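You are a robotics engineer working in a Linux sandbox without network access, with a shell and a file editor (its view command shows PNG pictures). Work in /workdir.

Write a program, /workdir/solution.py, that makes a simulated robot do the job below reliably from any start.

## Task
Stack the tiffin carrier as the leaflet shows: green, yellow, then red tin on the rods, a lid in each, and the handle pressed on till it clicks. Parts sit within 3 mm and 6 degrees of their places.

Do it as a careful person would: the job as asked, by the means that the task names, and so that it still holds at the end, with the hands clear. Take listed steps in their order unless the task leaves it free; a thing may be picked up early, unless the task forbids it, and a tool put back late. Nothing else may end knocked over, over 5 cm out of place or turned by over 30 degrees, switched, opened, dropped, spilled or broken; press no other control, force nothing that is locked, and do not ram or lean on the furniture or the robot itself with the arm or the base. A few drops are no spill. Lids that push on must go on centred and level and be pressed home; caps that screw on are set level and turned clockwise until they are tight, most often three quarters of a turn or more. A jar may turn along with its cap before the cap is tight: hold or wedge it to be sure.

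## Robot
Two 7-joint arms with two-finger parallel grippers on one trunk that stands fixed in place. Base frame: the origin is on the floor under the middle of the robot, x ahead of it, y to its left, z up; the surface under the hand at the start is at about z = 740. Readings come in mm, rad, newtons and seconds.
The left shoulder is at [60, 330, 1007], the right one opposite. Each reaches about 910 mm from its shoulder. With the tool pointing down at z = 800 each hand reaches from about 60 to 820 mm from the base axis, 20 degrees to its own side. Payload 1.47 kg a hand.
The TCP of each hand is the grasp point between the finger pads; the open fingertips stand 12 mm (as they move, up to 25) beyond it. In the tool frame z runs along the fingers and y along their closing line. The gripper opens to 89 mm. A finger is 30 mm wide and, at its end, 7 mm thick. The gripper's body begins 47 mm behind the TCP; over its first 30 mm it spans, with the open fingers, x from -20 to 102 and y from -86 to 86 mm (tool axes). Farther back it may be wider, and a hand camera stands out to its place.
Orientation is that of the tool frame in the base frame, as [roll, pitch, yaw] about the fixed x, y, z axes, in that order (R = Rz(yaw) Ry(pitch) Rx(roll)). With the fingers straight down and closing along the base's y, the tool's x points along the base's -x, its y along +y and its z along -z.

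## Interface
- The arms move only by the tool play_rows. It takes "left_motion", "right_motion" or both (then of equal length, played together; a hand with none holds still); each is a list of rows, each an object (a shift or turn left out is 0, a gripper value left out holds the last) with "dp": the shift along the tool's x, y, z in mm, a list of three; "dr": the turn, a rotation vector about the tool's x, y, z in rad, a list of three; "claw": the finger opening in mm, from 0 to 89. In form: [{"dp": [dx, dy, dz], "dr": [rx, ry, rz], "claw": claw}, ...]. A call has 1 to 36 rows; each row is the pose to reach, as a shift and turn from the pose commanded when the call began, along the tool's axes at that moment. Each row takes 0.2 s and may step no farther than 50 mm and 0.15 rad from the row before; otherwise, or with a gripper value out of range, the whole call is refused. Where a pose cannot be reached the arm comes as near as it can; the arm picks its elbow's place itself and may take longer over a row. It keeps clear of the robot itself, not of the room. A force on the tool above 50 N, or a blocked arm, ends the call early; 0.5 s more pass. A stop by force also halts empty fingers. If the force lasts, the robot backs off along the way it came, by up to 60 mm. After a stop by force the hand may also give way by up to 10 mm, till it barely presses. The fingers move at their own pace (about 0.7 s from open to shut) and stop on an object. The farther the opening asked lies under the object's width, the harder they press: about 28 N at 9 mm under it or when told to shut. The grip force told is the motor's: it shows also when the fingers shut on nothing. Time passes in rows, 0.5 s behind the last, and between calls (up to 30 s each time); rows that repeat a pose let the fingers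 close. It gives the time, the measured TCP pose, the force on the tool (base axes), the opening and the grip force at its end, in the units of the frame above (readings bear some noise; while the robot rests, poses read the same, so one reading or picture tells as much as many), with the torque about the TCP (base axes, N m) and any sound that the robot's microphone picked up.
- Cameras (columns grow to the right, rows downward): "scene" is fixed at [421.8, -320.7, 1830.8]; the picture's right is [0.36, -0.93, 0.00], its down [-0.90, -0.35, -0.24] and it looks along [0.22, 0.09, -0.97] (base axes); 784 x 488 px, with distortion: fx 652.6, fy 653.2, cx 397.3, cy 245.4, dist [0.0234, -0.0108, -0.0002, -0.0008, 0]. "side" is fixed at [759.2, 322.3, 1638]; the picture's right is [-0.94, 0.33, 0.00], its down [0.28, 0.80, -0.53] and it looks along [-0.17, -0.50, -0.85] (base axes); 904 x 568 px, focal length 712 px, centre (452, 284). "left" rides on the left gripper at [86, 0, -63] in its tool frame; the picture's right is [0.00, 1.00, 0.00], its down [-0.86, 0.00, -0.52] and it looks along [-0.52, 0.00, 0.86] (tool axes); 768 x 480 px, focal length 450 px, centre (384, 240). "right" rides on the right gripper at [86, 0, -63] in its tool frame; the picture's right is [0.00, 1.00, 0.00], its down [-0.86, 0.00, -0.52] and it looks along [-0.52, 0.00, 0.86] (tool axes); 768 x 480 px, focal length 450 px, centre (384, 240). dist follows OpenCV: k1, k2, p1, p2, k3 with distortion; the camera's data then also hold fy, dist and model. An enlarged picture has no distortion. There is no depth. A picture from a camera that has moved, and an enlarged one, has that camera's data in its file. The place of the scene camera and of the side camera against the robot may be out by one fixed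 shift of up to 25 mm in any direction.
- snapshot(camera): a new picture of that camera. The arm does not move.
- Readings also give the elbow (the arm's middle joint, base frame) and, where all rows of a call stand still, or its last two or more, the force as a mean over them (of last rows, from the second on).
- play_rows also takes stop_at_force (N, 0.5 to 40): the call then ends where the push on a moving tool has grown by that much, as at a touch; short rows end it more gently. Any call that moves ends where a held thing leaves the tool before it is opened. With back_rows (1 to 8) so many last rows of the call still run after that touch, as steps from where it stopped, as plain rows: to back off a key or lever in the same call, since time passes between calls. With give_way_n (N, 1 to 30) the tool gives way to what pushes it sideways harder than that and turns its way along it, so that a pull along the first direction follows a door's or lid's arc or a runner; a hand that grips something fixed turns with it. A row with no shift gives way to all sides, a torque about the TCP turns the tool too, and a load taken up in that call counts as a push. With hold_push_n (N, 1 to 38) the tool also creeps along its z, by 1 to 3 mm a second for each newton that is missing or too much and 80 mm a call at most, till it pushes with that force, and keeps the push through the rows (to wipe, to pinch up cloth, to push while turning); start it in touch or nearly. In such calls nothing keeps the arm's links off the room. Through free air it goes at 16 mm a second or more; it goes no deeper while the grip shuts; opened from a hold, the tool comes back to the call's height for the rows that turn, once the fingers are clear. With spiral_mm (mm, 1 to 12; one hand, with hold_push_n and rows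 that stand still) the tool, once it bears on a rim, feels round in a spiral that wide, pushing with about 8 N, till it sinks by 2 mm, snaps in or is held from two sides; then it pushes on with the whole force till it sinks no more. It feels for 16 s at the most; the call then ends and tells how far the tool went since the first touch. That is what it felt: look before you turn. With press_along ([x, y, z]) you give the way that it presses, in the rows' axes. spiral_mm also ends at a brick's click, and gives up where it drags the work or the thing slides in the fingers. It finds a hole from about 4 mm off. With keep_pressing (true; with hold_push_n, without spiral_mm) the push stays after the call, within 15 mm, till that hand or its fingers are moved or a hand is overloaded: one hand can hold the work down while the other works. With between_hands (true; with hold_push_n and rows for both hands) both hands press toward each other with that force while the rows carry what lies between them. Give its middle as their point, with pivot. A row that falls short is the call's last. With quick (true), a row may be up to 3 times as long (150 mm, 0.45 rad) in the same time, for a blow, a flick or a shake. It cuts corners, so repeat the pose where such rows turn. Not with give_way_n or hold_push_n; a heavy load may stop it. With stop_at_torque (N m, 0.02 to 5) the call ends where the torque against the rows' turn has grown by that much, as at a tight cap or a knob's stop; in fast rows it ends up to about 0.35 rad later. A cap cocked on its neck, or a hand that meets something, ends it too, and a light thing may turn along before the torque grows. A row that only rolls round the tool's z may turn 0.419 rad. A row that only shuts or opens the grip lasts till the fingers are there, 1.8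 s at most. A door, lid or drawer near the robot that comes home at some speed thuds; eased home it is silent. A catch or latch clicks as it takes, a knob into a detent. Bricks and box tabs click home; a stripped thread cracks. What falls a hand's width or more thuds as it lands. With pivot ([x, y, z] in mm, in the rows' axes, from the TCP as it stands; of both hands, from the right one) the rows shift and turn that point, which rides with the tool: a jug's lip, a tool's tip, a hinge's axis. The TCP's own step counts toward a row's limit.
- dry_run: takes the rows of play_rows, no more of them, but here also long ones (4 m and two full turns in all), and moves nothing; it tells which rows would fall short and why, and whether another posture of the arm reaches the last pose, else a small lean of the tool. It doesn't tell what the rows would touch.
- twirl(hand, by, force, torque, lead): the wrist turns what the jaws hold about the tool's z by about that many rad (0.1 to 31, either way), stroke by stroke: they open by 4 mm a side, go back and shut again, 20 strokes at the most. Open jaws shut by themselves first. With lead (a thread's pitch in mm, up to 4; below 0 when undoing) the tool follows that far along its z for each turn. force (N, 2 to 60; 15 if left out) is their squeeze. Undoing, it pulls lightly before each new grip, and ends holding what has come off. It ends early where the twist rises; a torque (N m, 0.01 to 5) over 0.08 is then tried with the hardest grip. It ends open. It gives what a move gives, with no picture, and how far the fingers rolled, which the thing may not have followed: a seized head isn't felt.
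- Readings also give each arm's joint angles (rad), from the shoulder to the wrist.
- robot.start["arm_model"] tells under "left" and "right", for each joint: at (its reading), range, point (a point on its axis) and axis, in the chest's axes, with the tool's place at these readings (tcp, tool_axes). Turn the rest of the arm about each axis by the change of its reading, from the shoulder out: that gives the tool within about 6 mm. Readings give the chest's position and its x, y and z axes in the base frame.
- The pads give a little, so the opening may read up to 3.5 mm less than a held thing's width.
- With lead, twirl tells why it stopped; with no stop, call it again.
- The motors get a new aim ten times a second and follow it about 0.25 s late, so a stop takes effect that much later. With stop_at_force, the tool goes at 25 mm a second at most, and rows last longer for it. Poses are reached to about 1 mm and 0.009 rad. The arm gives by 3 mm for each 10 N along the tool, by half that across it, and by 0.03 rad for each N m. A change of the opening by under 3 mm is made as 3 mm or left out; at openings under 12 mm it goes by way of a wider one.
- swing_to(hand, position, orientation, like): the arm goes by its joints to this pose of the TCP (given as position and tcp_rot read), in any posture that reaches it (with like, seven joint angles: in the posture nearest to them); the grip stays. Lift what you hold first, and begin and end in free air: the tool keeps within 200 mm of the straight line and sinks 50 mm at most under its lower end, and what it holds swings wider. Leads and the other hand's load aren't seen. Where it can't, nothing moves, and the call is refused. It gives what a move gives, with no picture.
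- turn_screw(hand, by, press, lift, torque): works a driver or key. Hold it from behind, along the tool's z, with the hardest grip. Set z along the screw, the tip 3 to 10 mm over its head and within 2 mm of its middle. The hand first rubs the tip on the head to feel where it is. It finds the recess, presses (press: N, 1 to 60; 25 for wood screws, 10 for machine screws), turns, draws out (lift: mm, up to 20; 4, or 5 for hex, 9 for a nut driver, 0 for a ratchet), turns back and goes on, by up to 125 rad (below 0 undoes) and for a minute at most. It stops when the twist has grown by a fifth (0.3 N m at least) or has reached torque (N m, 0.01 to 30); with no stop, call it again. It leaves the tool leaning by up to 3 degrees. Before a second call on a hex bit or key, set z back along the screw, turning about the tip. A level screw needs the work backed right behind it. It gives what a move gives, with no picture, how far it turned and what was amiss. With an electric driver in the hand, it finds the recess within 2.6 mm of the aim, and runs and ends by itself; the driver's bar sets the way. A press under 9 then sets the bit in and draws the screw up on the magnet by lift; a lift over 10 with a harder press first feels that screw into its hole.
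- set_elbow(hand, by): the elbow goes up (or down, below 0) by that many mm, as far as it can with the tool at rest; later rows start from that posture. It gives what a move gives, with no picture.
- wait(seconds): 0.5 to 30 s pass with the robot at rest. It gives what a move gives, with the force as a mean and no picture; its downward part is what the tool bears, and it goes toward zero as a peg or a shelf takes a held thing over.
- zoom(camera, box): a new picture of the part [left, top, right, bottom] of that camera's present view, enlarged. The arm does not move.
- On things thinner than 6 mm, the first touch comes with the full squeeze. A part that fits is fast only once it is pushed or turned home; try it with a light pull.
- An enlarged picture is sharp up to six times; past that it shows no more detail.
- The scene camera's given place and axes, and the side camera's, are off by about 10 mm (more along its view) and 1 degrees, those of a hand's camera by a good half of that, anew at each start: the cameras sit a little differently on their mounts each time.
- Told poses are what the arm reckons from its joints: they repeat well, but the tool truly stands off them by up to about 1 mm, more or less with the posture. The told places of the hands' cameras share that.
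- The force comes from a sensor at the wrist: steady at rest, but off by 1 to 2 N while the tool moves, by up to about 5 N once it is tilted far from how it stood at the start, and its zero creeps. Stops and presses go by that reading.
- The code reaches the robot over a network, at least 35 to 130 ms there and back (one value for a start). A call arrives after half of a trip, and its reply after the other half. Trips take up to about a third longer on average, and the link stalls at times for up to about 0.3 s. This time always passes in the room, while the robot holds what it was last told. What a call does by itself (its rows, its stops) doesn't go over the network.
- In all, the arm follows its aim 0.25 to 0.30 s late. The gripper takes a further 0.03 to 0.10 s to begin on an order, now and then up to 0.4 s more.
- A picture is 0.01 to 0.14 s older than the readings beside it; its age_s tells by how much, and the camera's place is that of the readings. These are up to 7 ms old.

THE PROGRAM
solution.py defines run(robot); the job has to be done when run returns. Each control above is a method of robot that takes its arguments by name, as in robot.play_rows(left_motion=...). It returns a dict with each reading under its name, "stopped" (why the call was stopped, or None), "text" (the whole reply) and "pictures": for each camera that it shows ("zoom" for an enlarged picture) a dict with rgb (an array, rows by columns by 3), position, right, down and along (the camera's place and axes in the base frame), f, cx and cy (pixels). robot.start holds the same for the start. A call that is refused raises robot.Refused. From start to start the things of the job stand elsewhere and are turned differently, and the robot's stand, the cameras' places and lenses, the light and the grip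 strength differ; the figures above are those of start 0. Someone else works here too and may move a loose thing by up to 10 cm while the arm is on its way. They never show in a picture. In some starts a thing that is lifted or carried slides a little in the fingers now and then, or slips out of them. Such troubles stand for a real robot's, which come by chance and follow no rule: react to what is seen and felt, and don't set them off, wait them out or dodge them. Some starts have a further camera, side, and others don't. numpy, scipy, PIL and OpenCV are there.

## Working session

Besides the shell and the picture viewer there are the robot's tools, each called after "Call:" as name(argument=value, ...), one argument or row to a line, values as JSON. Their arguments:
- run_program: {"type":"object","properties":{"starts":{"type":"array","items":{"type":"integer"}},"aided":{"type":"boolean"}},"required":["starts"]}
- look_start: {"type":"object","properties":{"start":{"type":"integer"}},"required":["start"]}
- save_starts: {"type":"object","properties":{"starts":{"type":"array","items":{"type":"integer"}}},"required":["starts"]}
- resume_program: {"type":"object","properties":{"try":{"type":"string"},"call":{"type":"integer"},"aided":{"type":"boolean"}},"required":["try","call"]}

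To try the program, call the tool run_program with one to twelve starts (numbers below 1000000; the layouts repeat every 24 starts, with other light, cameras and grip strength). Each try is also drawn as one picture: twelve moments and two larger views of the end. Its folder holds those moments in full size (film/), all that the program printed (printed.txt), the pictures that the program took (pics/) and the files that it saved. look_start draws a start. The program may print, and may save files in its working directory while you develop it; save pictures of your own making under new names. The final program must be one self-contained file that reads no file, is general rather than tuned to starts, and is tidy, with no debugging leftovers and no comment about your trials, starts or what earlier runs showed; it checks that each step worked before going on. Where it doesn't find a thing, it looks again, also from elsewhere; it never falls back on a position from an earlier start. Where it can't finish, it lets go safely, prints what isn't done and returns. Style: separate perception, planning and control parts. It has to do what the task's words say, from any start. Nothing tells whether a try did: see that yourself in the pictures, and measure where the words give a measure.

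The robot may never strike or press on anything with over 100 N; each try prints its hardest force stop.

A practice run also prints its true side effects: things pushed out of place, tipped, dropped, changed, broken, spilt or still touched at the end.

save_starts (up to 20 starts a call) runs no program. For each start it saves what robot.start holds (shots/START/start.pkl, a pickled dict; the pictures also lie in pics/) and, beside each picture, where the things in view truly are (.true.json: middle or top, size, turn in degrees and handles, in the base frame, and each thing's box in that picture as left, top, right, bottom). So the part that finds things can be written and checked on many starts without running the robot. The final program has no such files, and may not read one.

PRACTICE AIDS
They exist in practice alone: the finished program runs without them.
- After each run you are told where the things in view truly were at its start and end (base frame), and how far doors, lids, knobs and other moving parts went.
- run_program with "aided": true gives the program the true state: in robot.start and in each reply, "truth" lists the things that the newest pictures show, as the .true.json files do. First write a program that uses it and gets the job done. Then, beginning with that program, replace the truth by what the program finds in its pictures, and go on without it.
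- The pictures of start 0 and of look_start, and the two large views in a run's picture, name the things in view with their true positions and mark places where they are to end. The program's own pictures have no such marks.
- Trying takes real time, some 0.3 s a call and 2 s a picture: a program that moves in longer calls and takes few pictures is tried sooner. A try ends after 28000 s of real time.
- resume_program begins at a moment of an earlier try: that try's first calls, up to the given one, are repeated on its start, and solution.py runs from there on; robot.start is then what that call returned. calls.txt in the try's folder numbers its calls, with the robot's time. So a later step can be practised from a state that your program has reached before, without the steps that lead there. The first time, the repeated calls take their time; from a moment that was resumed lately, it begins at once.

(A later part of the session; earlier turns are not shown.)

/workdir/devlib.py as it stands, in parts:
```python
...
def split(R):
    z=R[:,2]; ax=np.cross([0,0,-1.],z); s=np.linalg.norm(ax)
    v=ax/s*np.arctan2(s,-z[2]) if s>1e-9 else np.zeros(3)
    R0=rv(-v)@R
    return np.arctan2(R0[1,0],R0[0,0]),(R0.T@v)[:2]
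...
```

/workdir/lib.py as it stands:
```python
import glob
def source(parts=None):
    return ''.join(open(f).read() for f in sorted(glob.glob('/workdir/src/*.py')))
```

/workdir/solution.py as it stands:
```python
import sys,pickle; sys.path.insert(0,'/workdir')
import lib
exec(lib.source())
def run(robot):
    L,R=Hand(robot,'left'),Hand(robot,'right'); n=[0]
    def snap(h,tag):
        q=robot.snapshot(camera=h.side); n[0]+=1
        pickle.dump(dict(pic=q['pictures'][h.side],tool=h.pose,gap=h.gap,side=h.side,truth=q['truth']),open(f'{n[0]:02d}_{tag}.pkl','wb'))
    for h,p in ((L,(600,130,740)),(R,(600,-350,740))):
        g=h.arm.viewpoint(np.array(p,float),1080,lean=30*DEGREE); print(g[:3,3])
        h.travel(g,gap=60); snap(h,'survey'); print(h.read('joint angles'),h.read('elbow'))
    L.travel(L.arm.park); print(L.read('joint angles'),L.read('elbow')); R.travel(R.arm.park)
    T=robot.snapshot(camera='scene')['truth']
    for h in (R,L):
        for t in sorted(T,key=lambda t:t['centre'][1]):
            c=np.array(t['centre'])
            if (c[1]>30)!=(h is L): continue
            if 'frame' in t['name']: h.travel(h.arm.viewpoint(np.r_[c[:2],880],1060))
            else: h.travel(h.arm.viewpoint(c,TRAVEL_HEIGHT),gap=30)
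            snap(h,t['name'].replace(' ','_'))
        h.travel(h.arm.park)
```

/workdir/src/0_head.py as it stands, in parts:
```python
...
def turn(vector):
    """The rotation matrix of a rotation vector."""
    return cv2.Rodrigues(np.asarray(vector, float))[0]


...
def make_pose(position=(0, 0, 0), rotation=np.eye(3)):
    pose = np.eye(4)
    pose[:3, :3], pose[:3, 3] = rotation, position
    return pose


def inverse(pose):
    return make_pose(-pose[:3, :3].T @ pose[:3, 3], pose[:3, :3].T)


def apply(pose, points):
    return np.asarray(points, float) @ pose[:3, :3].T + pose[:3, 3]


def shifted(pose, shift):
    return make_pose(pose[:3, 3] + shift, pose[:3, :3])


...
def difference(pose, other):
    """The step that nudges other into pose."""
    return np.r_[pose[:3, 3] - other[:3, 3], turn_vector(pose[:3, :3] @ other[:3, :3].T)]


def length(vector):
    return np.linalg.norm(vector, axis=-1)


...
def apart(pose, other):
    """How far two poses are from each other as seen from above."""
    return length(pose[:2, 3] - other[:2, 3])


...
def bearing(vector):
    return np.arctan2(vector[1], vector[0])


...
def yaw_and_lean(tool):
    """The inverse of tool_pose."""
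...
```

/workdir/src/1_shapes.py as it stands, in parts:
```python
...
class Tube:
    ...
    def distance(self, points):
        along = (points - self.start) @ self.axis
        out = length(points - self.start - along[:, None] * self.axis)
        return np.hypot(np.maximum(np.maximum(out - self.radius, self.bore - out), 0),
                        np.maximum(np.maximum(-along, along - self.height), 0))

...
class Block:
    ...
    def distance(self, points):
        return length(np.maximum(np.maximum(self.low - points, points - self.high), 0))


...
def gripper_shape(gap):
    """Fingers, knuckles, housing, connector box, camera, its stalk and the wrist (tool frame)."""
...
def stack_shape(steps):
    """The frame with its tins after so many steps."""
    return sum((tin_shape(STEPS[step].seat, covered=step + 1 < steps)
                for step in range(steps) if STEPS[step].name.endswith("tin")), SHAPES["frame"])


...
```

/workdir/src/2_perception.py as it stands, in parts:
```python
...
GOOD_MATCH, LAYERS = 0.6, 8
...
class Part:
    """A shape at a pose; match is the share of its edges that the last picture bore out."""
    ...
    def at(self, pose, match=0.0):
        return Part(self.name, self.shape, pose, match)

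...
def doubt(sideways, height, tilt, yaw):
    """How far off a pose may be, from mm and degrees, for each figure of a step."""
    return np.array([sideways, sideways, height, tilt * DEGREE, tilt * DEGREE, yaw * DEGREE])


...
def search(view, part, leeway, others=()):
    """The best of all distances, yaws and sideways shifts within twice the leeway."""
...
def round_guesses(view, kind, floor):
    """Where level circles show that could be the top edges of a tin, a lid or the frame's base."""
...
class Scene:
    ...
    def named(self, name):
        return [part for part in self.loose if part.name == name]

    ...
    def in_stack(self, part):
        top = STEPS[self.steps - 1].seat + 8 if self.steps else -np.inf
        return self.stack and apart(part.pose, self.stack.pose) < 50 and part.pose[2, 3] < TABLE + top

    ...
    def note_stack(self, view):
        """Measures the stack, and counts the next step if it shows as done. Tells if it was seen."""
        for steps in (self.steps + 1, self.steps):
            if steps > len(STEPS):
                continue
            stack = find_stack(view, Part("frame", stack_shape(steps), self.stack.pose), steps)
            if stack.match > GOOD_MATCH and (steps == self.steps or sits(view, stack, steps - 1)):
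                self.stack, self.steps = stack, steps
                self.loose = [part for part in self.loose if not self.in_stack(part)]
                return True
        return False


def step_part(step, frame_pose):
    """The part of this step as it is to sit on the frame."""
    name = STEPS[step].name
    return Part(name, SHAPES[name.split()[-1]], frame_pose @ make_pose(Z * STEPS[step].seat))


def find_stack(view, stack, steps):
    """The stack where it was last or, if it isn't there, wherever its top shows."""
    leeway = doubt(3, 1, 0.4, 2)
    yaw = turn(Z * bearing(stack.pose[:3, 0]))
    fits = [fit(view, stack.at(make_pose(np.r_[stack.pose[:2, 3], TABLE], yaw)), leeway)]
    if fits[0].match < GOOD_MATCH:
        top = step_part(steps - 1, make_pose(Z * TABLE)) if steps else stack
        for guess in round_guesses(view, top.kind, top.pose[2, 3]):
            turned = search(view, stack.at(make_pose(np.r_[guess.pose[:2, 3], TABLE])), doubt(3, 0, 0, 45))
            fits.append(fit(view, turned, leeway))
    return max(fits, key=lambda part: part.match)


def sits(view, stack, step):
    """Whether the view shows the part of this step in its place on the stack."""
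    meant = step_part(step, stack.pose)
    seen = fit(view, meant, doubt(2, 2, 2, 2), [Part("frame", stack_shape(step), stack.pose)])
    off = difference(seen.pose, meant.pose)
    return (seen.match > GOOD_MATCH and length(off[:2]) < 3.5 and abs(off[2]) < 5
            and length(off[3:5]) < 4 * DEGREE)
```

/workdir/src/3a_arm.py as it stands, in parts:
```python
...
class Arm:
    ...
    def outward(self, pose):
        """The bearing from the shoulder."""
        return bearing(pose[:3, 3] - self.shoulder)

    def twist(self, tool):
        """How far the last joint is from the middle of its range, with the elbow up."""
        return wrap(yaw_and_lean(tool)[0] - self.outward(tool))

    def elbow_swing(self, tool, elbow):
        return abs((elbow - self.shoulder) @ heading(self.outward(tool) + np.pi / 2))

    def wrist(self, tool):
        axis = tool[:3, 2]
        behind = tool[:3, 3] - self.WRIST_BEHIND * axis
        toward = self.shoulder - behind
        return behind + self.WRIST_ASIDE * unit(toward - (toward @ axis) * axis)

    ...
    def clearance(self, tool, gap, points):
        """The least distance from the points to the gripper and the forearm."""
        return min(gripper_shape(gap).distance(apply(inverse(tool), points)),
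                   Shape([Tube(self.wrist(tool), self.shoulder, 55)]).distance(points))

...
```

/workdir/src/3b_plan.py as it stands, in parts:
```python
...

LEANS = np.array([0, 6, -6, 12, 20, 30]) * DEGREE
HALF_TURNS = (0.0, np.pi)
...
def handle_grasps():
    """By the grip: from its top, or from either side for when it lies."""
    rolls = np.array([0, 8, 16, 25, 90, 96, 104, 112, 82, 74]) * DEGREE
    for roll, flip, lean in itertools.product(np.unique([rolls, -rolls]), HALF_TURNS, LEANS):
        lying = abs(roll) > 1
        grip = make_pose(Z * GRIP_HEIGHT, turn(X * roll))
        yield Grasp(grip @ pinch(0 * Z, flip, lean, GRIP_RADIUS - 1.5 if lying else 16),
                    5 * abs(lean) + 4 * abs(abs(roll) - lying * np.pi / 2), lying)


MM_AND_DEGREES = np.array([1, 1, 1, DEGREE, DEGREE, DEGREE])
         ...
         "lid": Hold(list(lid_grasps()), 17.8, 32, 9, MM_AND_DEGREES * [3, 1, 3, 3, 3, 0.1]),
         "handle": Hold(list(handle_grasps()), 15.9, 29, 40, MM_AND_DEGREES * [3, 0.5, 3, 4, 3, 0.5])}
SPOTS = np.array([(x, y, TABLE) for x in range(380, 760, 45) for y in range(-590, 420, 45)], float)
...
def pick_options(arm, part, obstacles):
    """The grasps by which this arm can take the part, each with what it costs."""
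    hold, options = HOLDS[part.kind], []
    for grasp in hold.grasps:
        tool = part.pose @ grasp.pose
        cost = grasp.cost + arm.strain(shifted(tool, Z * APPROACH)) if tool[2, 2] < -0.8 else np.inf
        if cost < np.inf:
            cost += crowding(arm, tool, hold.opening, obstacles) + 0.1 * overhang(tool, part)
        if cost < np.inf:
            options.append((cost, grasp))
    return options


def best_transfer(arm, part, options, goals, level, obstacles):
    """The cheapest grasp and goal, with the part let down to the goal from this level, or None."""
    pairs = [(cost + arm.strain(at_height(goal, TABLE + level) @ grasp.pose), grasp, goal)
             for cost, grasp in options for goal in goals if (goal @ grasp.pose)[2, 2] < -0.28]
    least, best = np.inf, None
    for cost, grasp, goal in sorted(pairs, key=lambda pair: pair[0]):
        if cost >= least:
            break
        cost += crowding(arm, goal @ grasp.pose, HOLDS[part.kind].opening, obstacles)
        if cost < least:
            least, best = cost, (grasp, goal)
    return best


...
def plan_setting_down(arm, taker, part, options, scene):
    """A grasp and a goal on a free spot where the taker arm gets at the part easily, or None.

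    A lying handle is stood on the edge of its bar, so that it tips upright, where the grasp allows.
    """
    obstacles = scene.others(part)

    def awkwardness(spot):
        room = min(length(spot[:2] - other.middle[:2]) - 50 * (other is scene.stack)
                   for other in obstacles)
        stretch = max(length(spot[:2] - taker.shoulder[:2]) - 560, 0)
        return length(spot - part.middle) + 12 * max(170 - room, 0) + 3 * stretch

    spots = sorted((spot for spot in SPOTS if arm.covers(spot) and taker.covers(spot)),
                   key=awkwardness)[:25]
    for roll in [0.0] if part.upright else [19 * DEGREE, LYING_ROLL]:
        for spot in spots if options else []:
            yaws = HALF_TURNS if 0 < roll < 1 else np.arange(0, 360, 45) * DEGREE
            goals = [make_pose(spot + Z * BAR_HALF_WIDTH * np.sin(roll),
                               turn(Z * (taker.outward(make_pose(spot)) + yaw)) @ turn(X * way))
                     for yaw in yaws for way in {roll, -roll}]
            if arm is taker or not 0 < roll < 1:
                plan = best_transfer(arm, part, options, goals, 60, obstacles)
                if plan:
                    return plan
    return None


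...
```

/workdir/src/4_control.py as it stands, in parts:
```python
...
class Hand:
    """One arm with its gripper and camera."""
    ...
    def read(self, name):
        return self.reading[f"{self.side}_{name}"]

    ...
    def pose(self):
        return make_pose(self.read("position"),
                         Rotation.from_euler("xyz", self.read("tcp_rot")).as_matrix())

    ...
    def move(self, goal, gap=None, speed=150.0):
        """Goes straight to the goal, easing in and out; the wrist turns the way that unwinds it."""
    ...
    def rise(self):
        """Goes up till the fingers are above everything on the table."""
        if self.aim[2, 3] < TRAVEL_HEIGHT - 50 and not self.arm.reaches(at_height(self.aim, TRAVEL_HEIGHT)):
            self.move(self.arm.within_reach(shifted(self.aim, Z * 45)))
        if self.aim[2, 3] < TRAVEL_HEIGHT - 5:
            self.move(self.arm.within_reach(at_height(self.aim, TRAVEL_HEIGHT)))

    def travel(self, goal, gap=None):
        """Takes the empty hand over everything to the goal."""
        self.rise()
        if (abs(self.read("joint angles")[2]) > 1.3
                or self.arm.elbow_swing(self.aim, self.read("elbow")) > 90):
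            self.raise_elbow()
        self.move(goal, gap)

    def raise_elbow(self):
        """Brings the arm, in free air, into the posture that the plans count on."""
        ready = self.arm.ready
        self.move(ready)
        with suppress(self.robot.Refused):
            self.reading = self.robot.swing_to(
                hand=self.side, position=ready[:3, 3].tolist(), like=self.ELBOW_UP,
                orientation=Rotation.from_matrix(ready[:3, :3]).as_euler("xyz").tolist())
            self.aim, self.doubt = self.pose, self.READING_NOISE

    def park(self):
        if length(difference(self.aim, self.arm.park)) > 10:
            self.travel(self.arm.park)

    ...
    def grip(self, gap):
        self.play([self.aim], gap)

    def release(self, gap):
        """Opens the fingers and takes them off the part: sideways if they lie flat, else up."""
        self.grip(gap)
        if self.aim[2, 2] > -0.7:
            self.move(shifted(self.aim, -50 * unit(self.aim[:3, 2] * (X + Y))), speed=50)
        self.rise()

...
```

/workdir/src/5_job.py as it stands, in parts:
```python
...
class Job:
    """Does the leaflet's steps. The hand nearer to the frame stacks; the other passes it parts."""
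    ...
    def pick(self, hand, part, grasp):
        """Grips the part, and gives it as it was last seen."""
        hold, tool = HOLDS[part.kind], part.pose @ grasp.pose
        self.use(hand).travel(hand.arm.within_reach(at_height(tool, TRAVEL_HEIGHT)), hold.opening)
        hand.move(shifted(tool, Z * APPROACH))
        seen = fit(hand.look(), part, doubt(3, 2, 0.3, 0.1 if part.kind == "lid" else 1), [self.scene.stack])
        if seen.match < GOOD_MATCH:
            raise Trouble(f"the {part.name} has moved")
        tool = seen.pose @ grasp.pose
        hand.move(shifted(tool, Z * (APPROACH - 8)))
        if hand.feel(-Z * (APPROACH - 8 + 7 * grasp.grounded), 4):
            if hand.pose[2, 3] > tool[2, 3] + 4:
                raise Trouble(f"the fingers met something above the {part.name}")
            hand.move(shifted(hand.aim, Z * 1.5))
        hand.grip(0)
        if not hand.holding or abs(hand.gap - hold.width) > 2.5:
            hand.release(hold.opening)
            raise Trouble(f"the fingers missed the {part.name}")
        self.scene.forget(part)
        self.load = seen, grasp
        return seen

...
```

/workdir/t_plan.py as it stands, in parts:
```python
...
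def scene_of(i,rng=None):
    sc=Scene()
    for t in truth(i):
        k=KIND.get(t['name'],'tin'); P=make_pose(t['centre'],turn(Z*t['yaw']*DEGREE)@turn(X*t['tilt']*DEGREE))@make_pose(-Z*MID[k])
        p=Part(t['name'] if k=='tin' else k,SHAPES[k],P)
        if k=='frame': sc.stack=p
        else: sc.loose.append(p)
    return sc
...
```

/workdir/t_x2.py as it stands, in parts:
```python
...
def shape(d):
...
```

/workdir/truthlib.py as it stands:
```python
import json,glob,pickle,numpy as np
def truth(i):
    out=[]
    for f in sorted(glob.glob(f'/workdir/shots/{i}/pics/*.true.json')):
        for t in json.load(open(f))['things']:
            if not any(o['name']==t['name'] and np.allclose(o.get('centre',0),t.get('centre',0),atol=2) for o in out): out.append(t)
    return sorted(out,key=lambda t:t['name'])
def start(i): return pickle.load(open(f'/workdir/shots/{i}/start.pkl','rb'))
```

```bash
cd /workdir && python - <<'E'
s=open('src/3b_plan.py').read()
s=s.replace("[0, 6, -6, 12, 20, 30]","[0, 6, -6, 12, 20, 28, 36]").replace("[0, 8, 16, 25, 90, 96, 104, 112, 82, 74]","[0, 8, 16, 25, 35, 74, 82, 90, 96, 104, 112]")
s=s.replace("tool[2, 2] < -0.8 ","tool[2, 2] < -0.75 ").replace("< -0.28]","< -0.31]").replace("19 * DEGREE","22 * DEGREE").replace("15.9, 29, 40","15.9, 24, 40")
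open('src/3b_plan.py','w').write(s)
s=open('src/4_control.py').read()
s=s.replace('''        self.grip(gap)
        if self.aim[2, 2] > -0.7:
''','''        flat = self.aim[2, 2] > -0.7
        self.grip(gap + 6 * flat)
        if flat:
''')
open('src/4_control.py','w').write(s)
s=open('src/5_job.py').read()
s=s.replace("Z * 1.5))","Z))")
open('src/5_job.py','w').write(s)
E
cat > harness.py <<'E'
# executed after the source, in its namespace: logs and keeps pictures
import pickle, time as _time, traceback
np.set_printoptions(precision=2,suppress=True,linewidth=200)
_S=dict(n=0,clock=0)
_KIND={'tin lid':'lid','tiffin frame':'frame','tiffin handle':'handle'}; _MID={'tin':24,'lid':8.3,'frame':87,'handle':24}
def _vs_truth(p):
    T=[t for t in _S.get('truth') or [] if _KIND.get(t['name'],'tin')==p.kind]
    if not T: return ''
    c=apply(p.pose,[0,0,_MID[p.kind]]); t=min(T,key=lambda t:length(c-t['centre']))
    return f"vs truth {(c-t['centre']).round(1)} yaw {0 if p.kind=='lid' else (bearing(p.pose[:3,0])/DEGREE-t['yaw']+90)%180-90:.1f} tilt {np.arccos(min(1,p.pose[2,2]))/DEGREE:.1f}/{t['tilt']}"
class _Robot:
    def __init__(s,r): s.r=r; s.start=r.start; s.Refused=r.Refused
    def __getattr__(s,k):
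        def f(**a):
            try: q=getattr(s.r,k)(**a)
            except s.Refused as e: print('   REFUSED',k,e); raise
            if k=='snapshot': _S['pic']=q['pictures'][a['camera']]; _S['truth']=q.get('truth'); return q
            side=a.get('hand') or ('left' if 'left_motion' in a else 'right'); g=lambda n:q[side+'_'+n]; _S['clock']=q['clock']
            extra=[l[:170] for l in q['text'].split('\n') if not l.startswith(('left_','right_','chest','clock','stopped in','truth')) and 'joints allow' not in l]
            names=[f.name for f in traceback.extract_stack()[:-1] if f.name not in('play','run','work','advance','w','<module>','_run')][-3:]
            print(f"  {q['clock']:6.1f} {side[0]} {'.'.join(names):28s}",g('position'),'F',g('ft_force'),'gap',g('finger_gap'),'q',np.round(g('joint angles'),1).tolist(),(q['stopped'] or '')[:95],extra or '')
            return q
        return f
_look=Hand.look
def _l(self):
    v=_look(self); _S['n']+=1; tag=[f.name for f in traceback.extract_stack()[:-1] if f.name!='look_at'][-1]
    _S['file']=f"{_S['n']:03d}_{tag}"; _S['rec']=dict(pic=_S['pic'],tool=self.pose,gap=self.gap,side=self.side,truth=_S['truth'],mount=np.eye(4) if self.mount is None else self.mount,steps=_S['job'].scene.steps,stack=_S['job'].scene.stack and _S['job'].scene.stack.pose)
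    pickle.dump(_S['rec'],open(_S['file']+'.pkl','wb')); _S['fits']=[]; print('LOOK',_S['file'],'' if self.mount is not None else 'NO MOUNT'); return v
Hand.look=_l
def _keep(p,prior=None):
    _S['fits'].append((p.name,p.pose,p.match,len(p.shape.edges),prior)); pickle.dump(_S['fits'],open(_S['file']+'.fit','wb'))
_fit=fit
def fit(view,part,*a,**k):
    p=_fit(view,part,*a,**k); who=[f.name for f in traceback.extract_stack()[:-1]]
    if 'find_parts' not in who and part.kind!='fingers' and 'find_fallen' not in who:
        print(f"   FIT {who[-1]} {p.name} {p.match:.2f} moved",(difference(p.pose,part.pose)/MM_AND_DEGREES).round(1),_vs_truth(p)); _keep(p,part.pose)
    return p
_fp=find_parts
def find_parts(*a,**k):
    P=_fp(*a,**k)
    for p in P: print(f"   SEEN {p.name} {p.match:.2f}",p.pose[:3,3].round(),_vs_truth(p)); _keep(p)
    return P
_ji=Job.__init__
def _i(self,r): _S['job']=self; _ji(self,r)
Job.__init__=_i
_pk=Job.pick
def _p(self,hand,part,grasp): print(f'PICK step {self.scene.steps}',hand.side,part.name,part.pose[:3,3].round(),f'cost {grasp.cost:.1f}'); return _pk(self,hand,part,grasp)
_p.__name__='w'; Job.pick=_p
_run=run
def run(robot):
    t=_time.process_time(); _run(_Robot(robot)); print('END clock',_S['clock'],'looks',_S['n'],'cpu',round(_time.process_time()-t))
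E
cat > dev_solution.py <<'E'
import sys; sys.path.insert(0,'/workdir')
import lib, builtins
_log=open('log.txt','w')
def print(*a):
    builtins.print(*a,file=_log,flush=True)
    if str(a[0]).startswith(('Try','Giv','Not','The','END')): builtins.print(*a)
exec(lib.source()); exec(open('/workdir/harness.py').read())
E
cp dev_solution.py solution.py; OMP_NUM_THREADS=1 python t_plan.py | grep -E "^(3|18|8) |FAIL"
```

```text
3 r True g0.0 l1.0 y0.0 l3.1* r0.0 l>L0.0 l1.0 FAIL handle[834.  10. 754.] 2s
8 r True g0.0 l0.0 y0.0 l1.7 r0.0 l>L0.0 l0.0 h>R2.7* h>R1.1 h0.0 2s
18 r True g0.0 l0.0 y0.0 l1.0 r0.0 l>L3.1* l0.0 h>R1.6 h0.0 2s
```

Call:
run_program(
  starts=[1],
  aided=true,
)

```text
start 1: the program ran to its end; ended at 356 s after 177 calls; force stops 0; side effects: none; picture: runs/014_start1/film.png
truly, at the start (base frame, mm): tiffin frame middle [553.0, -191.0, 827.0], turned 108.0 degrees; green tin middle [570.0, -377.0, 764.0], turned -85.0 degrees; tin lid middle [719.0, 150.0, 748.0], turned 81.0 degrees; yellow tin middle [490.0, 113.0, 764.0], turned 156.0 degrees; tin lid middle [734.0, -354.0, 748.0], turned 148.0 degrees; red tin middle [484.0, -568.0, 764.0], turned -152.0 degrees; tin lid middle [663.0, 6.0, 748.0], turned -75.0 degrees; tiffin handle middle [770.0, -153.0, 764.0], turned -113.0 degrees
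truly, at the end (base frame, mm): tiffin frame middle [505.0, -435.0, 827.0], turned 50.0 degrees; green tin middle [610.0, -459.0, 764.0], turned -29.0 degrees; tin lid middle [722.0, 154.0, 748.0], turned 80.0 degrees; yellow tin middle [485.0, -569.0, 814.0], turned -153.0 degrees; tin lid middle [609.0, -459.0, 781.0], turned -168.0 degrees; red tin middle [484.0, -568.0, 764.0], turned -152.0 degrees; tin lid middle [485.0, -569.0, 781.0], turned -123.0 degrees; tiffin handle middle [770.0, -153.0, 764.0], turned -113.0 degrees
Trying again, since the lid has moved.
Trying again, since the part left the fingers.
Trying again, since the lid has moved.
Trying again, since the lid has moved.
Trying again, since the lid has moved.
Trying again, since the lid has moved.
Trying again, since the lid has moved.
Trying again, since the lid has moved.
Not done: put on the lid, put on the red tin, put on the lid, put on the handle, press the handle till it clicks.
END clock 356.3 looks 48 cpu 33
```

```bash
cd /workdir && cut -c1-210 runs/014_start1/log.txt | head -120
```

```text
     4.3 r travel.raise_elbow.move      [464.5, -290.7, 1057.5] F [-0.3, 0.1, -0.2] gap 88.8 q [1.0, -0.4, -0.8, 2.0, -0.2, 1.4, -1.3]  
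     8.5 r travel.raise_elbow.move      [540.3, -330.1, 1020.5] F [-0.1, 0.0, -0.3] gap 88.8 q [0.8, 0.0, -0.8, 1.9, 0.0, 1.3, -0.0]  
    10.3 r park.travel.raise_elbow      [540.4, -329.7, 1019.4] F [0.0, 0.2, -0.1] gap 88.8 q [0.8, 0.0, -0.8, 1.9, 0.0, 1.3, -0.0]  
    13.1 r park.travel.move             [298.5, -369.1, 1020.2] F [0.1, 0.1, 0.0] gap 88.8 q [0.5, -1.0, -0.4, 2.5, -0.4, 1.5, 0.3]  
    17.8 l look_at.travel.move          [420.6, 123.2, 1079.5] F [0.2, 0.3, 0.5] gap 60.1 q [0.4, -0.3, -0.1, 2.0, 0.3, 1.3, -1.4]  
    22.4 l look_at.travel.move          [454.9, 181.6, 1069.3] F [0.6, 0.0, 0.2] gap 60.1 q [0.1, -0.7, 0.3, 2.5, 0.3, 0.6, -0.2]  
LOOK 001_survey 
   SEEN yellow tin 0.94 [492. 113. 741.] vs truth [ 2.  -0.2  0.5] yaw -0.1 tilt 0.3/0
   SEEN lid 0.91 [722. 149. 742.] vs truth [ 2.5 -0.6  2. ] yaw 0.0 tilt 0.5/0
   SEEN lid 0.91 [666.   5. 741.] vs truth [ 2.7 -0.6  1.8] yaw 0.0 tilt 0.8/0
    26.6 l look_at.travel.move          [681.3, 172.6, 1070.3] F [0.4, 0.0, 0.5] gap 60.1 q [-0.1, 0.1, 0.4, 1.8, -0.1, 0.6, 0.1]  
LOOK 002_survey 
   SEEN lid 0.93 [722. 150. 741.] vs truth [ 3.  -0.2  1.2] yaw 0.0 tilt 0.4/0
   SEEN lid 0.89 [666.   6. 740.] vs truth [ 2.9 -0.1  0.1] yaw 0.0 tilt 0.5/0
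   SEEN handle 0.88 [ 772. -155.  740.] vs truth [ 2.1 -1.6  0.4] yaw -0.5 tilt 0.2/0
    31.9 l park.travel.move             [299.7, 370.6, 1019.3] F [0.3, -0.1, 0.3] gap 60.1 q [-0.2, -0.8, 0.0, 2.6, 0.0, 1.4, -0.2]  
    34.7 r travel.raise_elbow.move      [540.4, -330.8, 1019.9] F [0.1, 0.0, -0.3] gap 88.8 q [0.8, 0.0, -0.8, 1.9, 0.0, 1.3, -0.0]  
    36.5 r look_at.travel.raise_elbow   [540.0, -330.6, 1019.8] F [0.1, -0.2, -0.4] gap 88.8 q [0.8, 0.0, -0.8, 1.9, 0.0, 1.3, -0.0]  
    38.9 r look_at.travel.move          [678.9, -328.6, 1070.1] F [-0.3, 0.0, 0.0] gap 60.1 q [0.7, 0.1, -0.7, 1.9, 0.1, 0.6, -0.1]  
LOOK 003_survey 
   SEEN lid 0.93 [ 736. -354.  741.] vs truth [ 1.5 -0.3  1.2] yaw 0.0 tilt 0.6/0
   SEEN lid 0.92 [665.   6. 740.] vs truth [ 2.   0.3 -0.2] yaw 0.0 tilt 0.1/0
   SEEN handle 0.88 [ 772. -154.  740.] vs truth [ 1.4 -1.   0.4] yaw -0.4 tilt 0.6/0
    43.4 r look_at.travel.move          [448.8, -330.4, 1069.4] F [0.0, 0.0, -0.4] gap 60.1 q [0.5, -0.8, -0.4, 2.6, -0.5, 0.7, 0.4]  
LOOK 004_survey 
   SEEN lid 0.92 [ 735. -354.  741.] vs truth [1.3 0.3 1.7] yaw 0.0 tilt 0.5/0
   SEEN lid 0.91 [665.   8. 741.] vs truth [2.2 1.6 0.8] yaw 0.0 tilt 0.6/0
   SEEN green tin 0.91 [ 571. -376.  741.] vs truth [0.4 0.6 0.8] yaw -0.4 tilt 0.6/0
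   SEEN red tin 0.86 [ 485. -568.  740.] vs truth [ 0.5  0.1 -0.4] yaw -0.7 tilt 0.3/0
   SEEN frame 0.84 [ 553. -191.  742.] vs truth [0.4 0.4 1.6] yaw -0.2 tilt 0.1/0
    47.1 r travel.raise_elbow.move      [540.0, -329.5, 1019.7] F [0.0, -0.1, -0.2] gap 60.1 q [0.7, 0.0, -0.7, 1.9, 0.0, 1.3, -0.0]  
    48.8 r look_at.travel.raise_elbow   [540.5, -330.0, 1019.9] F [0.0, 0.0, -0.3] gap 60.1 q [0.7, 0.0, -0.7, 1.9, 0.0, 1.3, -0.0]  
    50.9 r look_at.travel.move          [533.1, -195.9, 1059.8] F [-0.1, -0.1, -0.4] gap 60.1 q [0.8, 0.0, -0.5, 1.7, 0.0, 1.4, -0.0]  
LOOK 005_check_stack 
   FIT find_stack frame 0.32 moved [ 1.1  0.5  0.4  0.2 -0.3  0. ] vs truth [1.2 0.5 0.4] yaw -0.2 tilt 0.3/0
   FIT find_stack frame 0.74 moved [ 0.1 -1.6 -2.7  0.3  0.1  0.1] vs truth [  17.6 -185.    -3.5] yaw -13.5 tilt 0.3/0
   FIT find_stack frame 0.28 moved [-0.8  1.4 -1.   0.2 -0.  -0.2] vs truth [  31.1 -160.7   -2.4] yaw 15.8 tilt 0.2/0
   FIT find_stack frame 0.57 moved [ 0.1 -0.7 -0.9  0.  -0.4  2.1] vs truth [ -66.1 -370.7    0. ] yaw -80.7 tilt 0.4/0
   FIT find_stack frame 0.28 moved [ 0.8 -1.2 -0.2  0.1 -0.1  0.5] vs truth [ -43.9 -328.4   -0.2] yaw -87.6 tilt 0.1/0
   FIT find_stack frame 0.35 moved [-1.2  1.6 -0.1  0.   0.2  0.8] vs truth [10.9  3.  -1.6] yaw 8.2 tilt 0.2/0
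   FIT find_stack frame 0.29 moved [-1.6  0.4 -0.1 -0.1  0.   0.4] vs truth [36.6 98.6  0.6] yaw -66.8 tilt 0.1/0
   FIT sits green tin 0.90 moved [-0.  -0.9 -1.4 -0.2 -0.1  0.1] vs truth [0.4 0.5 0.1] yaw -0.5 tilt 0.2/0
    54.6 r look_at.travel.move          [709.3, -353.1, 963.2] F [0.0, -0.1, -0.4] gap 60.1 q [0.3, 0.7, -0.6, 1.1, 0.4, 1.4, -0.2]  
LOOK 006_locate 
   SEEN green tin 0.94 [ 570. -377.  739.] vs truth [ 0.2  0.1 -0.6] yaw -0.1 tilt 0.2/0
   SEEN lid 0.91 [ 735. -354.  741.] vs truth [ 1.4 -0.4  0.9] yaw 0.0 tilt 0.2/0
   SEEN red tin 0.88 [ 478. -573.  733.] vs truth [-6.2 -5.3 -7.1] yaw 0.0 tilt 0.3/0
PICK step 1 right lid [ 735. -354.  741.] cost 0.0
    58.4 r pick.travel.move             [735.2, -354.6, 964.2] F [-0.1, -0.1, -0.3] gap 32.0 q [0.2, 0.9, -0.6, 0.8, 0.5, 1.5, 0.3]  
    60.8 r _p.pick.move                 [735.7, -354.3, 804.4] F [0.2, 0.2, -0.1] gap 32.0 q [0.3, 1.0, -0.6, 1.1, 0.5, 1.2, 0.2]  
LOOK 007_pick 
   FIT pick lid 0.92 moved [-0.4 -0.2  0.3 -0.1 -0.2  0. ] vs truth [ 1.  -0.5  1.2] yaw 0.0 tilt 0.1/0
    62.4 r _p.pick.move                 [734.8, -353.9, 795.8] F [0.1, 0.1, 0.0] gap 32.0 q [0.3, 1.0, -0.6, 1.2, 0.5, 1.1, 0.2]  
    65.5 r _p.pick.feel                 [735.4, -354.6, 768.1] F [0.4, -0.4, 0.4] gap 32.0 q [0.3, 1.0, -0.6, 1.2, 0.6, 1.1, 0.2] stopped in row 12 (right hand): the force on the tool changed by as much as was 
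    66.8 r _p.pick.move                 [734.6, -353.8, 769.0] F [0.0, -0.2, -0.1] gap 32.0 q [0.3, 1.0, -0.6, 1.2, 0.6, 1.1, 0.2]  
    67.8 r _p.pick.grip                 [735.2, -354.6, 769.4] F [0.3, -0.1, 0.2] gap 17.9 q [0.3, 1.0, -0.6, 1.2, 0.6, 1.1, 0.2]  
    69.6 r put_on.carry.move            [734.3, -354.3, 830.6] F [0.1, -0.1, -0.8] gap 17.9 q [0.3, 1.0, -0.6, 1.1, 0.5, 1.2, 0.3]  
    71.2 r put_on.carry.move            [713.1, -293.9, 830.4] F [0.1, -0.2, -1.0] gap 17.9 q [0.5, 0.9, -0.6, 1.3, 0.5, 1.1, 0.5]  
    73.3 r _run_code.put_on.move        [713.6, -293.4, 957.4] F [0.1, -0.2, -0.7] gap 17.9 q [0.4, 0.8, -0.7, 1.1, 0.5, 1.4, 0.5]  
    75.6 r _run_code.put_on.move        [569.8, -375.5, 957.0] F [0.3, 0.0, -0.7] gap 17.9 q [0.7, 0.2, -0.9, 1.9, 0.2, 1.1, 0.5]  
LOOK 008_line_up 
   FIT line_up lid 0.85 moved [ 0.5 -0.3  0.1 -0.1 -0.4 -0. ] vs truth [ 0.2 -0.6 -0.1] yaw 0.0 tilt 0.5/1
   FIT line_up frame 0.76 moved [ 0.3 -2.1 -1.   0.  -0.  -0. ] vs truth [  17.9 -187.2   -4.4] yaw -13.6 tilt 0.4/0
    77.2 r put_on.line_up.move          [570.0, -378.4, 952.3] F [-0.2, -0.1, -0.8] gap 17.9 q [0.7, 0.2, -0.9, 1.9, 0.2, 1.1, 0.5]  
    85.0 r _run_code.put_on.feel        [570.5, -378.5, 823.8] F [0.4, 0.0, -0.3] gap 17.9 q [0.6, 0.5, -0.8, 2.0, 0.4, 0.8, 0.3]  
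LOOK 009_line_up 
   FIT line_up lid 0.85 moved [ 0.5 -0.3 -0.3 -0.1 -0.4 -0. ] vs truth [ 0.9 -0.6  0.3] yaw 0.0 tilt 0.4/1
   FIT line_up frame 0.69 moved [-0.6 -1.6 -1.   0.  -0.  -0.1] vs truth [  17.  -186.7   -4.4] yaw -13.6 tilt 0.4/0
    86.7 r put_on.line_up.move          [569.6, -377.6, 824.3] F [0.3, -0.1, -0.5] gap 17.9 q [0.6, 0.5, -0.8, 2.0, 0.4, 0.8, 0.3]  
    89.4 r _run_code.put_on.feel        [570.1, -377.2, 802.1] F [-0.3, -0.1, 1.0] gap 17.9 q [0.6, 0.5, -0.7, 2.0, 0.5, 0.8, 0.3] stopped in row 9 (right hand): the force on the tool changed by as much as was 
    90.5 r put_on.release.grip          [570.0, -377.2, 802.1] F [0.0, -0.1, -0.1] gap 31.6 q [0.6, 0.5, -0.7, 2.0, 0.5, 0.8, 0.3]  
    92.7 r release.rise.move            [570.4, -377.3, 963.9] F [0.1, -0.2, -0.3] gap 31.6 q [0.7, 0.2, -0.9, 1.9, 0.2, 1.2, 0.5]  
    95.2 r look_at.travel.move          [552.2, -374.0, 1060.4] F [0.3, 0.0, -0.4] gap 59.5 q [0.7, 0.1, -0.8, 1.7, 0.1, 1.4, -0.0]  
LOOK 010_check_stack 
   FIT find_stack frame 0.59 moved [ 0.6 -2.  -2.   0.1  0.1  0.1] vs truth [  18.1 -186.6   -2. ] yaw -13.5 tilt 0.1/0
   FIT find_stack frame 0.50 moved [ 4.1  0.1 -1.4  0.   0.1  3.8] vs truth [  18.4 -187.4    0.7] yaw -13.7 tilt 0.1/0
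   FIT find_stack frame 0.57 moved [-1.   0.9 -1.1  0.1 -0.2 -1.2] vs truth [ -68.5 -377.2   -3.4] yaw -80.6 tilt 0.3/0
   FIT find_stack frame 0.17 moved [-7.  -5.4  0.3  0.2  0.  -1.4] vs truth [ -58.5 -365.3    3.2] yaw -24.2 tilt 0.2/0
   FIT find_stack frame 0.32 moved [-4.7  6.5  0.1 -0.1 -0.  -1.8] vs truth [  6.5 -12.1  -0.6] yaw 0.1 tilt 0.1/0
   FIT find_stack frame 0.17 moved [-2.7 -0.1  0.2 -0.1 -0.1  0.1] vs truth [-323.1 -210.7    2.3] yaw 26.4 tilt 0.1/0
   FIT find_stack frame 0.56 moved [ 0.7 -1.9 -2.2  0.   0.2  0.1] vs truth [  18.3 -186.5   -2.2] yaw -13.4 tilt 0.2/0
   FIT find_stack frame 0.73 moved [-1.1 -0.3 -2.3  0.3 -0.2  0.1] vs truth [ -68.4 -377.2   -3.9] yaw -80.7 tilt 0.3/0
   FIT find_stack frame 0.56 moved [-0.4  0.  -2.6  0.   0.2  0.4] vs truth [  18.4 -186.5   -1.8] yaw -13.4 tilt 0.2/0
   FIT find_stack frame 0.34 moved [-1.5 -0.9 -2.4 -0.5 -0.1 -1.1] vs truth [ 11.2 -23.   -3.9] yaw 0.4 tilt 0.5/0
   FIT find_stack frame 0.28 moved [ 0.4  0.6 -0.2  0.1  0.   0.1] vs truth [ -42.1 -357.7   -2.5] yaw -83.7 tilt 0.1/0
   FIT find_stack frame 0.21 moved [-0.2  2.8  0.  -0.  -0.   0.5] vs truth [-373.3 -222.6    0. ] yaw 32.5 tilt 0.0/0
   FIT find_stack frame 0.19 moved [ 0.8  2.9 -0.   0.   0.2  1.6] vs truth [-322.7 -205.1   -0.1] yaw 15.2 tilt 0.2/0
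   100.4 r look_at.travel.move          [643.5, -4.8, 964.1] F [0.0, -0.2, 0.1] gap 59.5 q [0.7, 0.8, -0.4, 0.9, 0.3, 1.5, -0.1]  
LOOK 011_locate 
   SEEN yellow tin 0.92 [492. 114. 741.] vs truth [1.7 0.8 0.7] yaw -0.2 tilt 0.1/0
   SEEN lid 0.91 [665.   6. 741.] vs truth [2.  0.3 1.6] yaw 0.0 tilt 0.1/0
   SEEN frame 0.86 [ 554. -190.  740.] vs truth [ 0.6  0.3 -0.1] yaw -0.3 tilt 0.3/0
   SEEN handle 0.84 [ 772. -157.  738.] vs truth [ 2.  -4.1 -2.5] yaw -1.2 tilt 1.4/0
PICK step 1 right lid [665.   6. 741.] cost 0.0
   103.3 r pick.travel.move             [665.1, 6.4, 964.4] F [0.0, -0.2, 0.1] gap 31.6 q [0.7, 0.9, -0.4, 0.8, 0.3, 1.5, -0.1]  
   105.7 r _p.pick.move                 [665.4, 6.3, 804.8] F [0.2, 0.2, -0.1] gap 31.6 q [0.7, 1.0, -0.4, 1.0, 0.4, 1.2, -0.2]  
LOOK 012_pick 
   FIT pick lid 0.20 moved [-5.7  3.2  0.1  0.1  0.   0. ] vs truth [ 42.3 -18.5   1.7] yaw 0.0 tilt 0.1/0
Trying again, since the lid has moved.
   107.3 r travel.rise.move             [665.0, 6.0, 850.0] F [0.0, 0.0, -0.2] gap 31.6 q [0.7, 1.0, -0.4, 1.0, 0.4, 1.3, -0.2]  
   109.3 r travel.rise.move             [665.5, 5.6, 964.0] F [0.0, -0.2, -0.2] gap 31.6 q [0.7, 0.9, -0.4, 0.8, 0.3, 1.5, -0.1]  
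   114.5 r look_at.travel.move          [466.7, -559.5, 1059.7] F [0.3, 0.0, -0.1] gap 59.5 q [0.6, -0.1, -1.1, 1.8, -0.1, 1.4, 0.1]  
LOOK 013_check_stack 
   FIT find_stack frame 0.63 moved [ 0.7 -1.  -2.   0.2 -0.1  0.1] vs truth [ -67.6 -378.1   -2. ] yaw -80.6 tilt 0.2/0
   FIT sits lid 0.39 moved [ 3.9  1.   0.4 -0.9 -0.4 -0. ] vs truth [ -80.6 -191.9    3.8] yaw 0.0 tilt 0.9/0
   FIT find_stack frame 0.78 moved [ 0.7 -1.  -3.2  0.  -0.1  0.1] vs truth [ -67.6 -377.9   -3.2] yaw -80.6 tilt 0.1/0
   119.9 r look_at.travel.move          [642.7, -5.5, 964.1] F [0.1, 0.0, -0.3] gap 59.5 q [0.7, 0.8, -0.5, 0.9, 0.3, 1.5, -0.1]  
LOOK 014_locate 
   SEEN yellow tin 0.92 [492. 114. 740.] vs truth [1.5 0.7 0.4] yaw -0.2 tilt 0.1/0
   SEEN lid 0.89 [618.  28. 741.] vs truth [1.  0.4 1. ] yaw 0.0 tilt 0.3/0
   SEEN frame 0.85 [ 554. -190.  740.] vs truth [ 0.4  0.3 -0.3] yaw -0.3 tilt 0.3/0
   SEEN handle 0.83 [ 772. -156.  739.] vs truth [ 1.5 -2.4 -0.6] yaw -1.1 tilt 1.8/0
   122.9 r look_at.travel.move          [596.7, 14.4, 964.1] F [0.2, -0.2, 0.0] gap 59.5 q [0.9, 0.7, -0.5, 1.2, 0.3, 1.4, -0.2]  
LOOK 015_locate 
   SEEN yellow tin 0.93 [492. 114. 740.] vs truth [1.6 0.9 0.5] yaw -0.2 tilt 0.1/0
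   SEEN lid 0.91 [618.  29. 741.] vs truth [1.  0.6 1.2] yaw 0.0 tilt 0.1/0
PICK step 1 right lid [618.  29. 741.] cost 0.0
   125.5 r pick.travel.move             [617.9, 29.1, 964.0] F [0.1, 0.1, 0.0] gap 31.6 q [0.8, 0.8, -0.5, 1.0, 0.3, 1.5, -0.1]  
   127.9 r _p.pick.move                 [618.1, 29.1, 803.9] F [0.1, -0.1, 0.0] gap 31.6 q [0.9, 0.9, -0.5, 1.2, 0.4, 1.1, -0.2]  
LOOK 016_pick 
```

View /workdir/runs/014_start1/film.png

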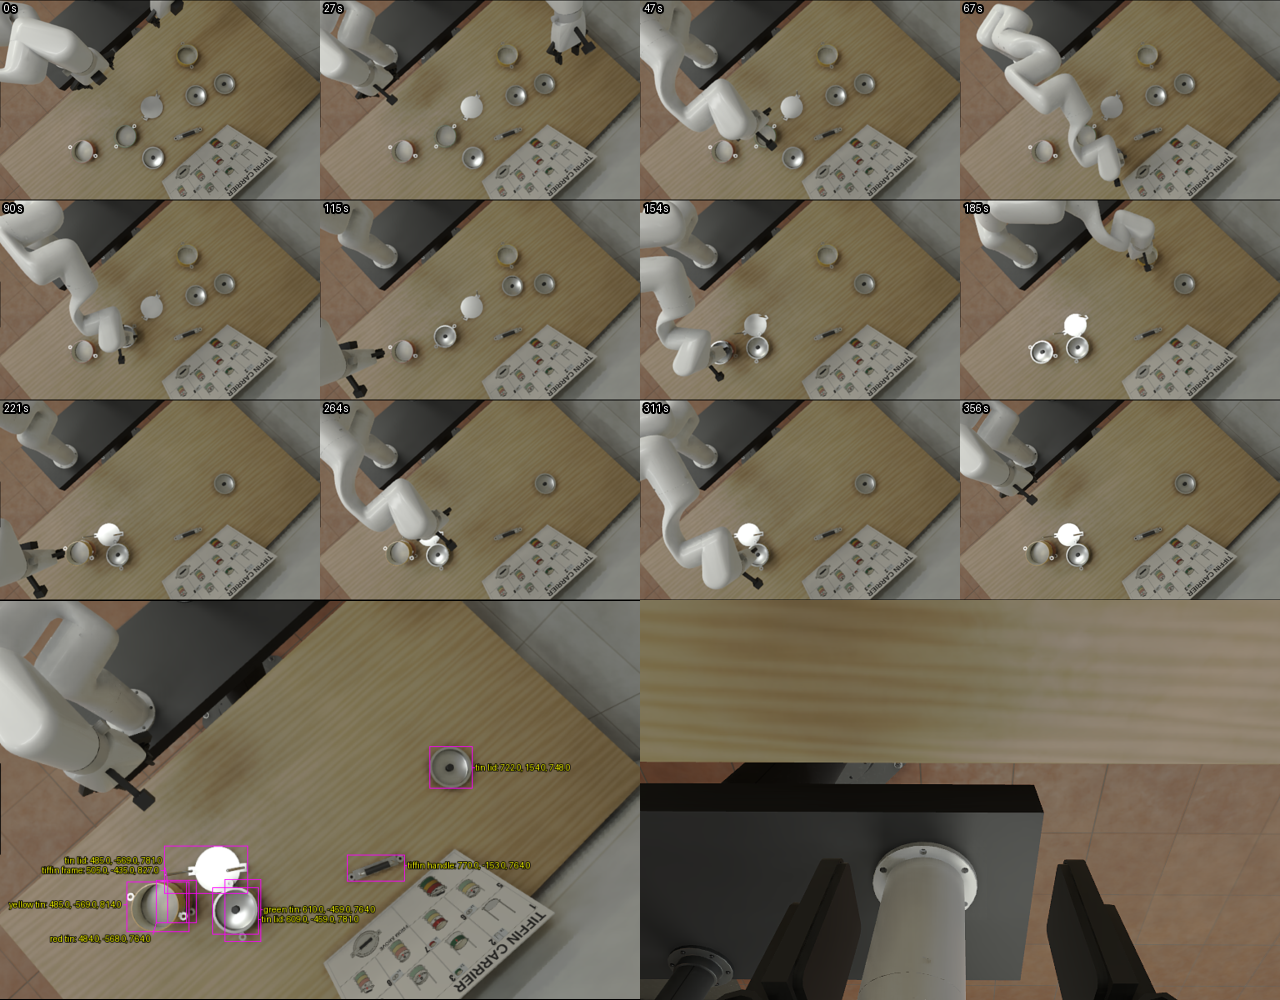

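```bash
cd /workdir && python - <<'E'
s=open('src/2_perception.py').read()
old=s[s.index('        for steps in (self.steps + 1, self.steps):'):s.index('def step_part(')]
new='''        counts = range(min(self.steps + 1, len(STEPS)), self.steps - 1, -1)
        for pose in stack_guesses(view, self.stack.pose, counts):
            for steps in counts:
                stack = fit(view, Part("frame", stack_shape(steps), pose), doubt(3, 1, 0.4, 2))
                if stack.match > GOOD_MATCH and (steps == self.steps or sits(view, stack, self.steps)):
                    self.stack, self.steps = stack, steps
                    self.loose = [part for part in self.loose if not self.in_stack(part)]
                    return True
        return False


'''
s=s.replace(old,new)
old=s[s.index('def find_stack('):s.index('def sits(')]
new='''def on_table(pose):
    """The level pose on the table that is nearest to this one."""
    return make_pose(np.r_[pose[:2, 3], TABLE], turn(Z * bearing(pose[:3, 0])))


def stack_guesses(view, last, counts):
    """Poses for a stack with one of these counts of steps: the last one, then the best near it."""
    yield on_table(last)
    fits = []
    for steps in counts:
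        stack = Part("frame", stack_shape(steps), on_table(last))
        top = step_part(steps - 1, stack.pose) if steps else stack
        for guess in round_guesses(view, top.kind, top.pose[2, 3]) if top.kind != "handle" else []:
            if apart(guess.pose, last) < 125:
                turned = search(view, stack.at(on_table(guess.pose)), doubt(3, 0, 0, 45))
                fits.append(fit(view, turned, doubt(3, 1, 0.4, 2)))
    if fits:
        yield on_table(max(fits, key=lambda part: part.match).pose)


'''
s=s.replace(old,new)
open('src/2_perception.py','w').write(s)

s=open('src/4_control.py').read()
old=s[s.index('    def travel('):s.index('    def park(')]
new='''    def travel(self, goal, gap=None):
        """Takes the empty hand over everything to the goal, and keeps the elbow up."""
        self.rise()
        if abs(self.read("joint angles")[2]) > 1.7:
            self.untwist()
        self.move(goal, gap)
        if self.arm.elbow_swing(self.aim, self.read("elbow")) > 60:
            with suppress(self.robot.Refused):
                self.reading = self.robot.set_elbow(hand=self.side, by=200)

    def untwist(self):
        """Brings an arm whose shoulder has turned over back to the posture that plans count on."""
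        ready = self.arm.ready
        self.move(ready)
        with suppress(self.robot.Refused):
            self.reading = self.robot.swing_to(
                hand=self.side, position=ready[:3, 3].tolist(), like=self.ELBOW_UP,
                orientation=Rotation.from_matrix(ready[:3, :3]).as_euler("xyz").tolist())
            self.aim, self.doubt = self.pose, self.READING_NOISE

'''
s=s.replace(old,new)
open('src/4_control.py','w').write(s)
s=open('harness.py').read()
s=s.replace("'<module>','_run')","'<module>','_run','_p','_run_code')").replace("""'F',g('ft_force'),'gap',g('finger_gap'),'q',np.round(g('joint angles'),1).tolist(),(q['stopped'] or '')[:95]""","""'F',g('ft_force'),'gap',g('finger_gap'),'q',str(np.round(g('joint angles'),1).tolist()).replace(' ',''),(q['stopped'] or '').replace('the force on the tool changed by as much as was asked; the commanded pose now lies on the row\\'s line, as far along as the tool got','TOUCH')[:150]""")
open('harness.py','w').write(s)
E
cat > t_p3.py <<'E'
from t_plan import *
sc=scene_of(3); h=sc.named('handle')[0]; sc.loose=[h]; sc.steps=6; sc.stack=Part('frame',stack_shape(6),sc.stack.pose)
print(h.pose[:3,3],bearing(h.pose[:3,0])/DEGREE,sc.stack.pose[:3,3],bearing(sc.stack.pose[:3,0])/DEGREE)
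for arm in (Arm('left'),Arm('right')):
    print(arm.side,arm.outward(h.pose)/DEGREE)
    for g in HOLDS['handle'].grasps:
        t=h.pose@g.pose
        r=length(arm.wrist(shifted(t,Z*35))-arm.shoulder)
        if t[2,2]<-.65 and r<650: print(round(r),np.array(yaw_and_lean(t)[1])/DEGREE,round(arm.twist(t)/DEGREE),round(t[2,2],2),round(gripper_shape(24).distance(apply(inverse(t),sc.stack.points)),1),round(arm.clearance(t,24,sc.stack.points),1))
E
python t_p3.py
```

```text
[834.  10. 740.] -111.0 [711. -39. 740.] -99.0
left -22.461996741242483
629 [35.  0.] -89 -0.82 0.0 0.0
628 [35.06  5.23] -90 -0.81 0.0 0.0
630 [35.06 -5.23] -87 -0.81 0.0 0.0
630 [35.23 10.46] -92 -0.8 0.0 0.0
635 [35.64 17.41] -95 -0.77 0.0 0.0
644 [36.28 24.32] -98 -0.72 0.0 0.0
629 [-35.   0.] 91 -0.82 0.0 0.0
630 [-35.06   5.23] 93 -0.81 0.0 0.0
628 [-35.06  -5.23] 90 -0.81 0.0 0.0
632 [-35.23  10.46] 95 -0.8 0.0 0.0
639 [-35.64  17.41] 98 -0.77 0.0 0.0
right 23.714754743413025
649 [-16.64  27.24] 49 -0.85 0.0 0.0
635 [-17.08  35.01] 51 -0.78 0.0 0.0
644 [-25.49  18.69] 50 -0.85 0.0 0.0
629 [-25.97  26.14] 52 -0.8 0.0 0.0
617 [-26.63  33.56] 54 -0.73 0.0 0.0
643 [-35.23  10.46] 49 -0.8 0.0 0.0
625 [-35.64  17.41] 52 -0.77 0.0 0.0
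612 [-36.28  24.32] 54 -0.72 0.0 0.0
603 [-37.14  31.18] 57 -0.66 0.0 0.0
```

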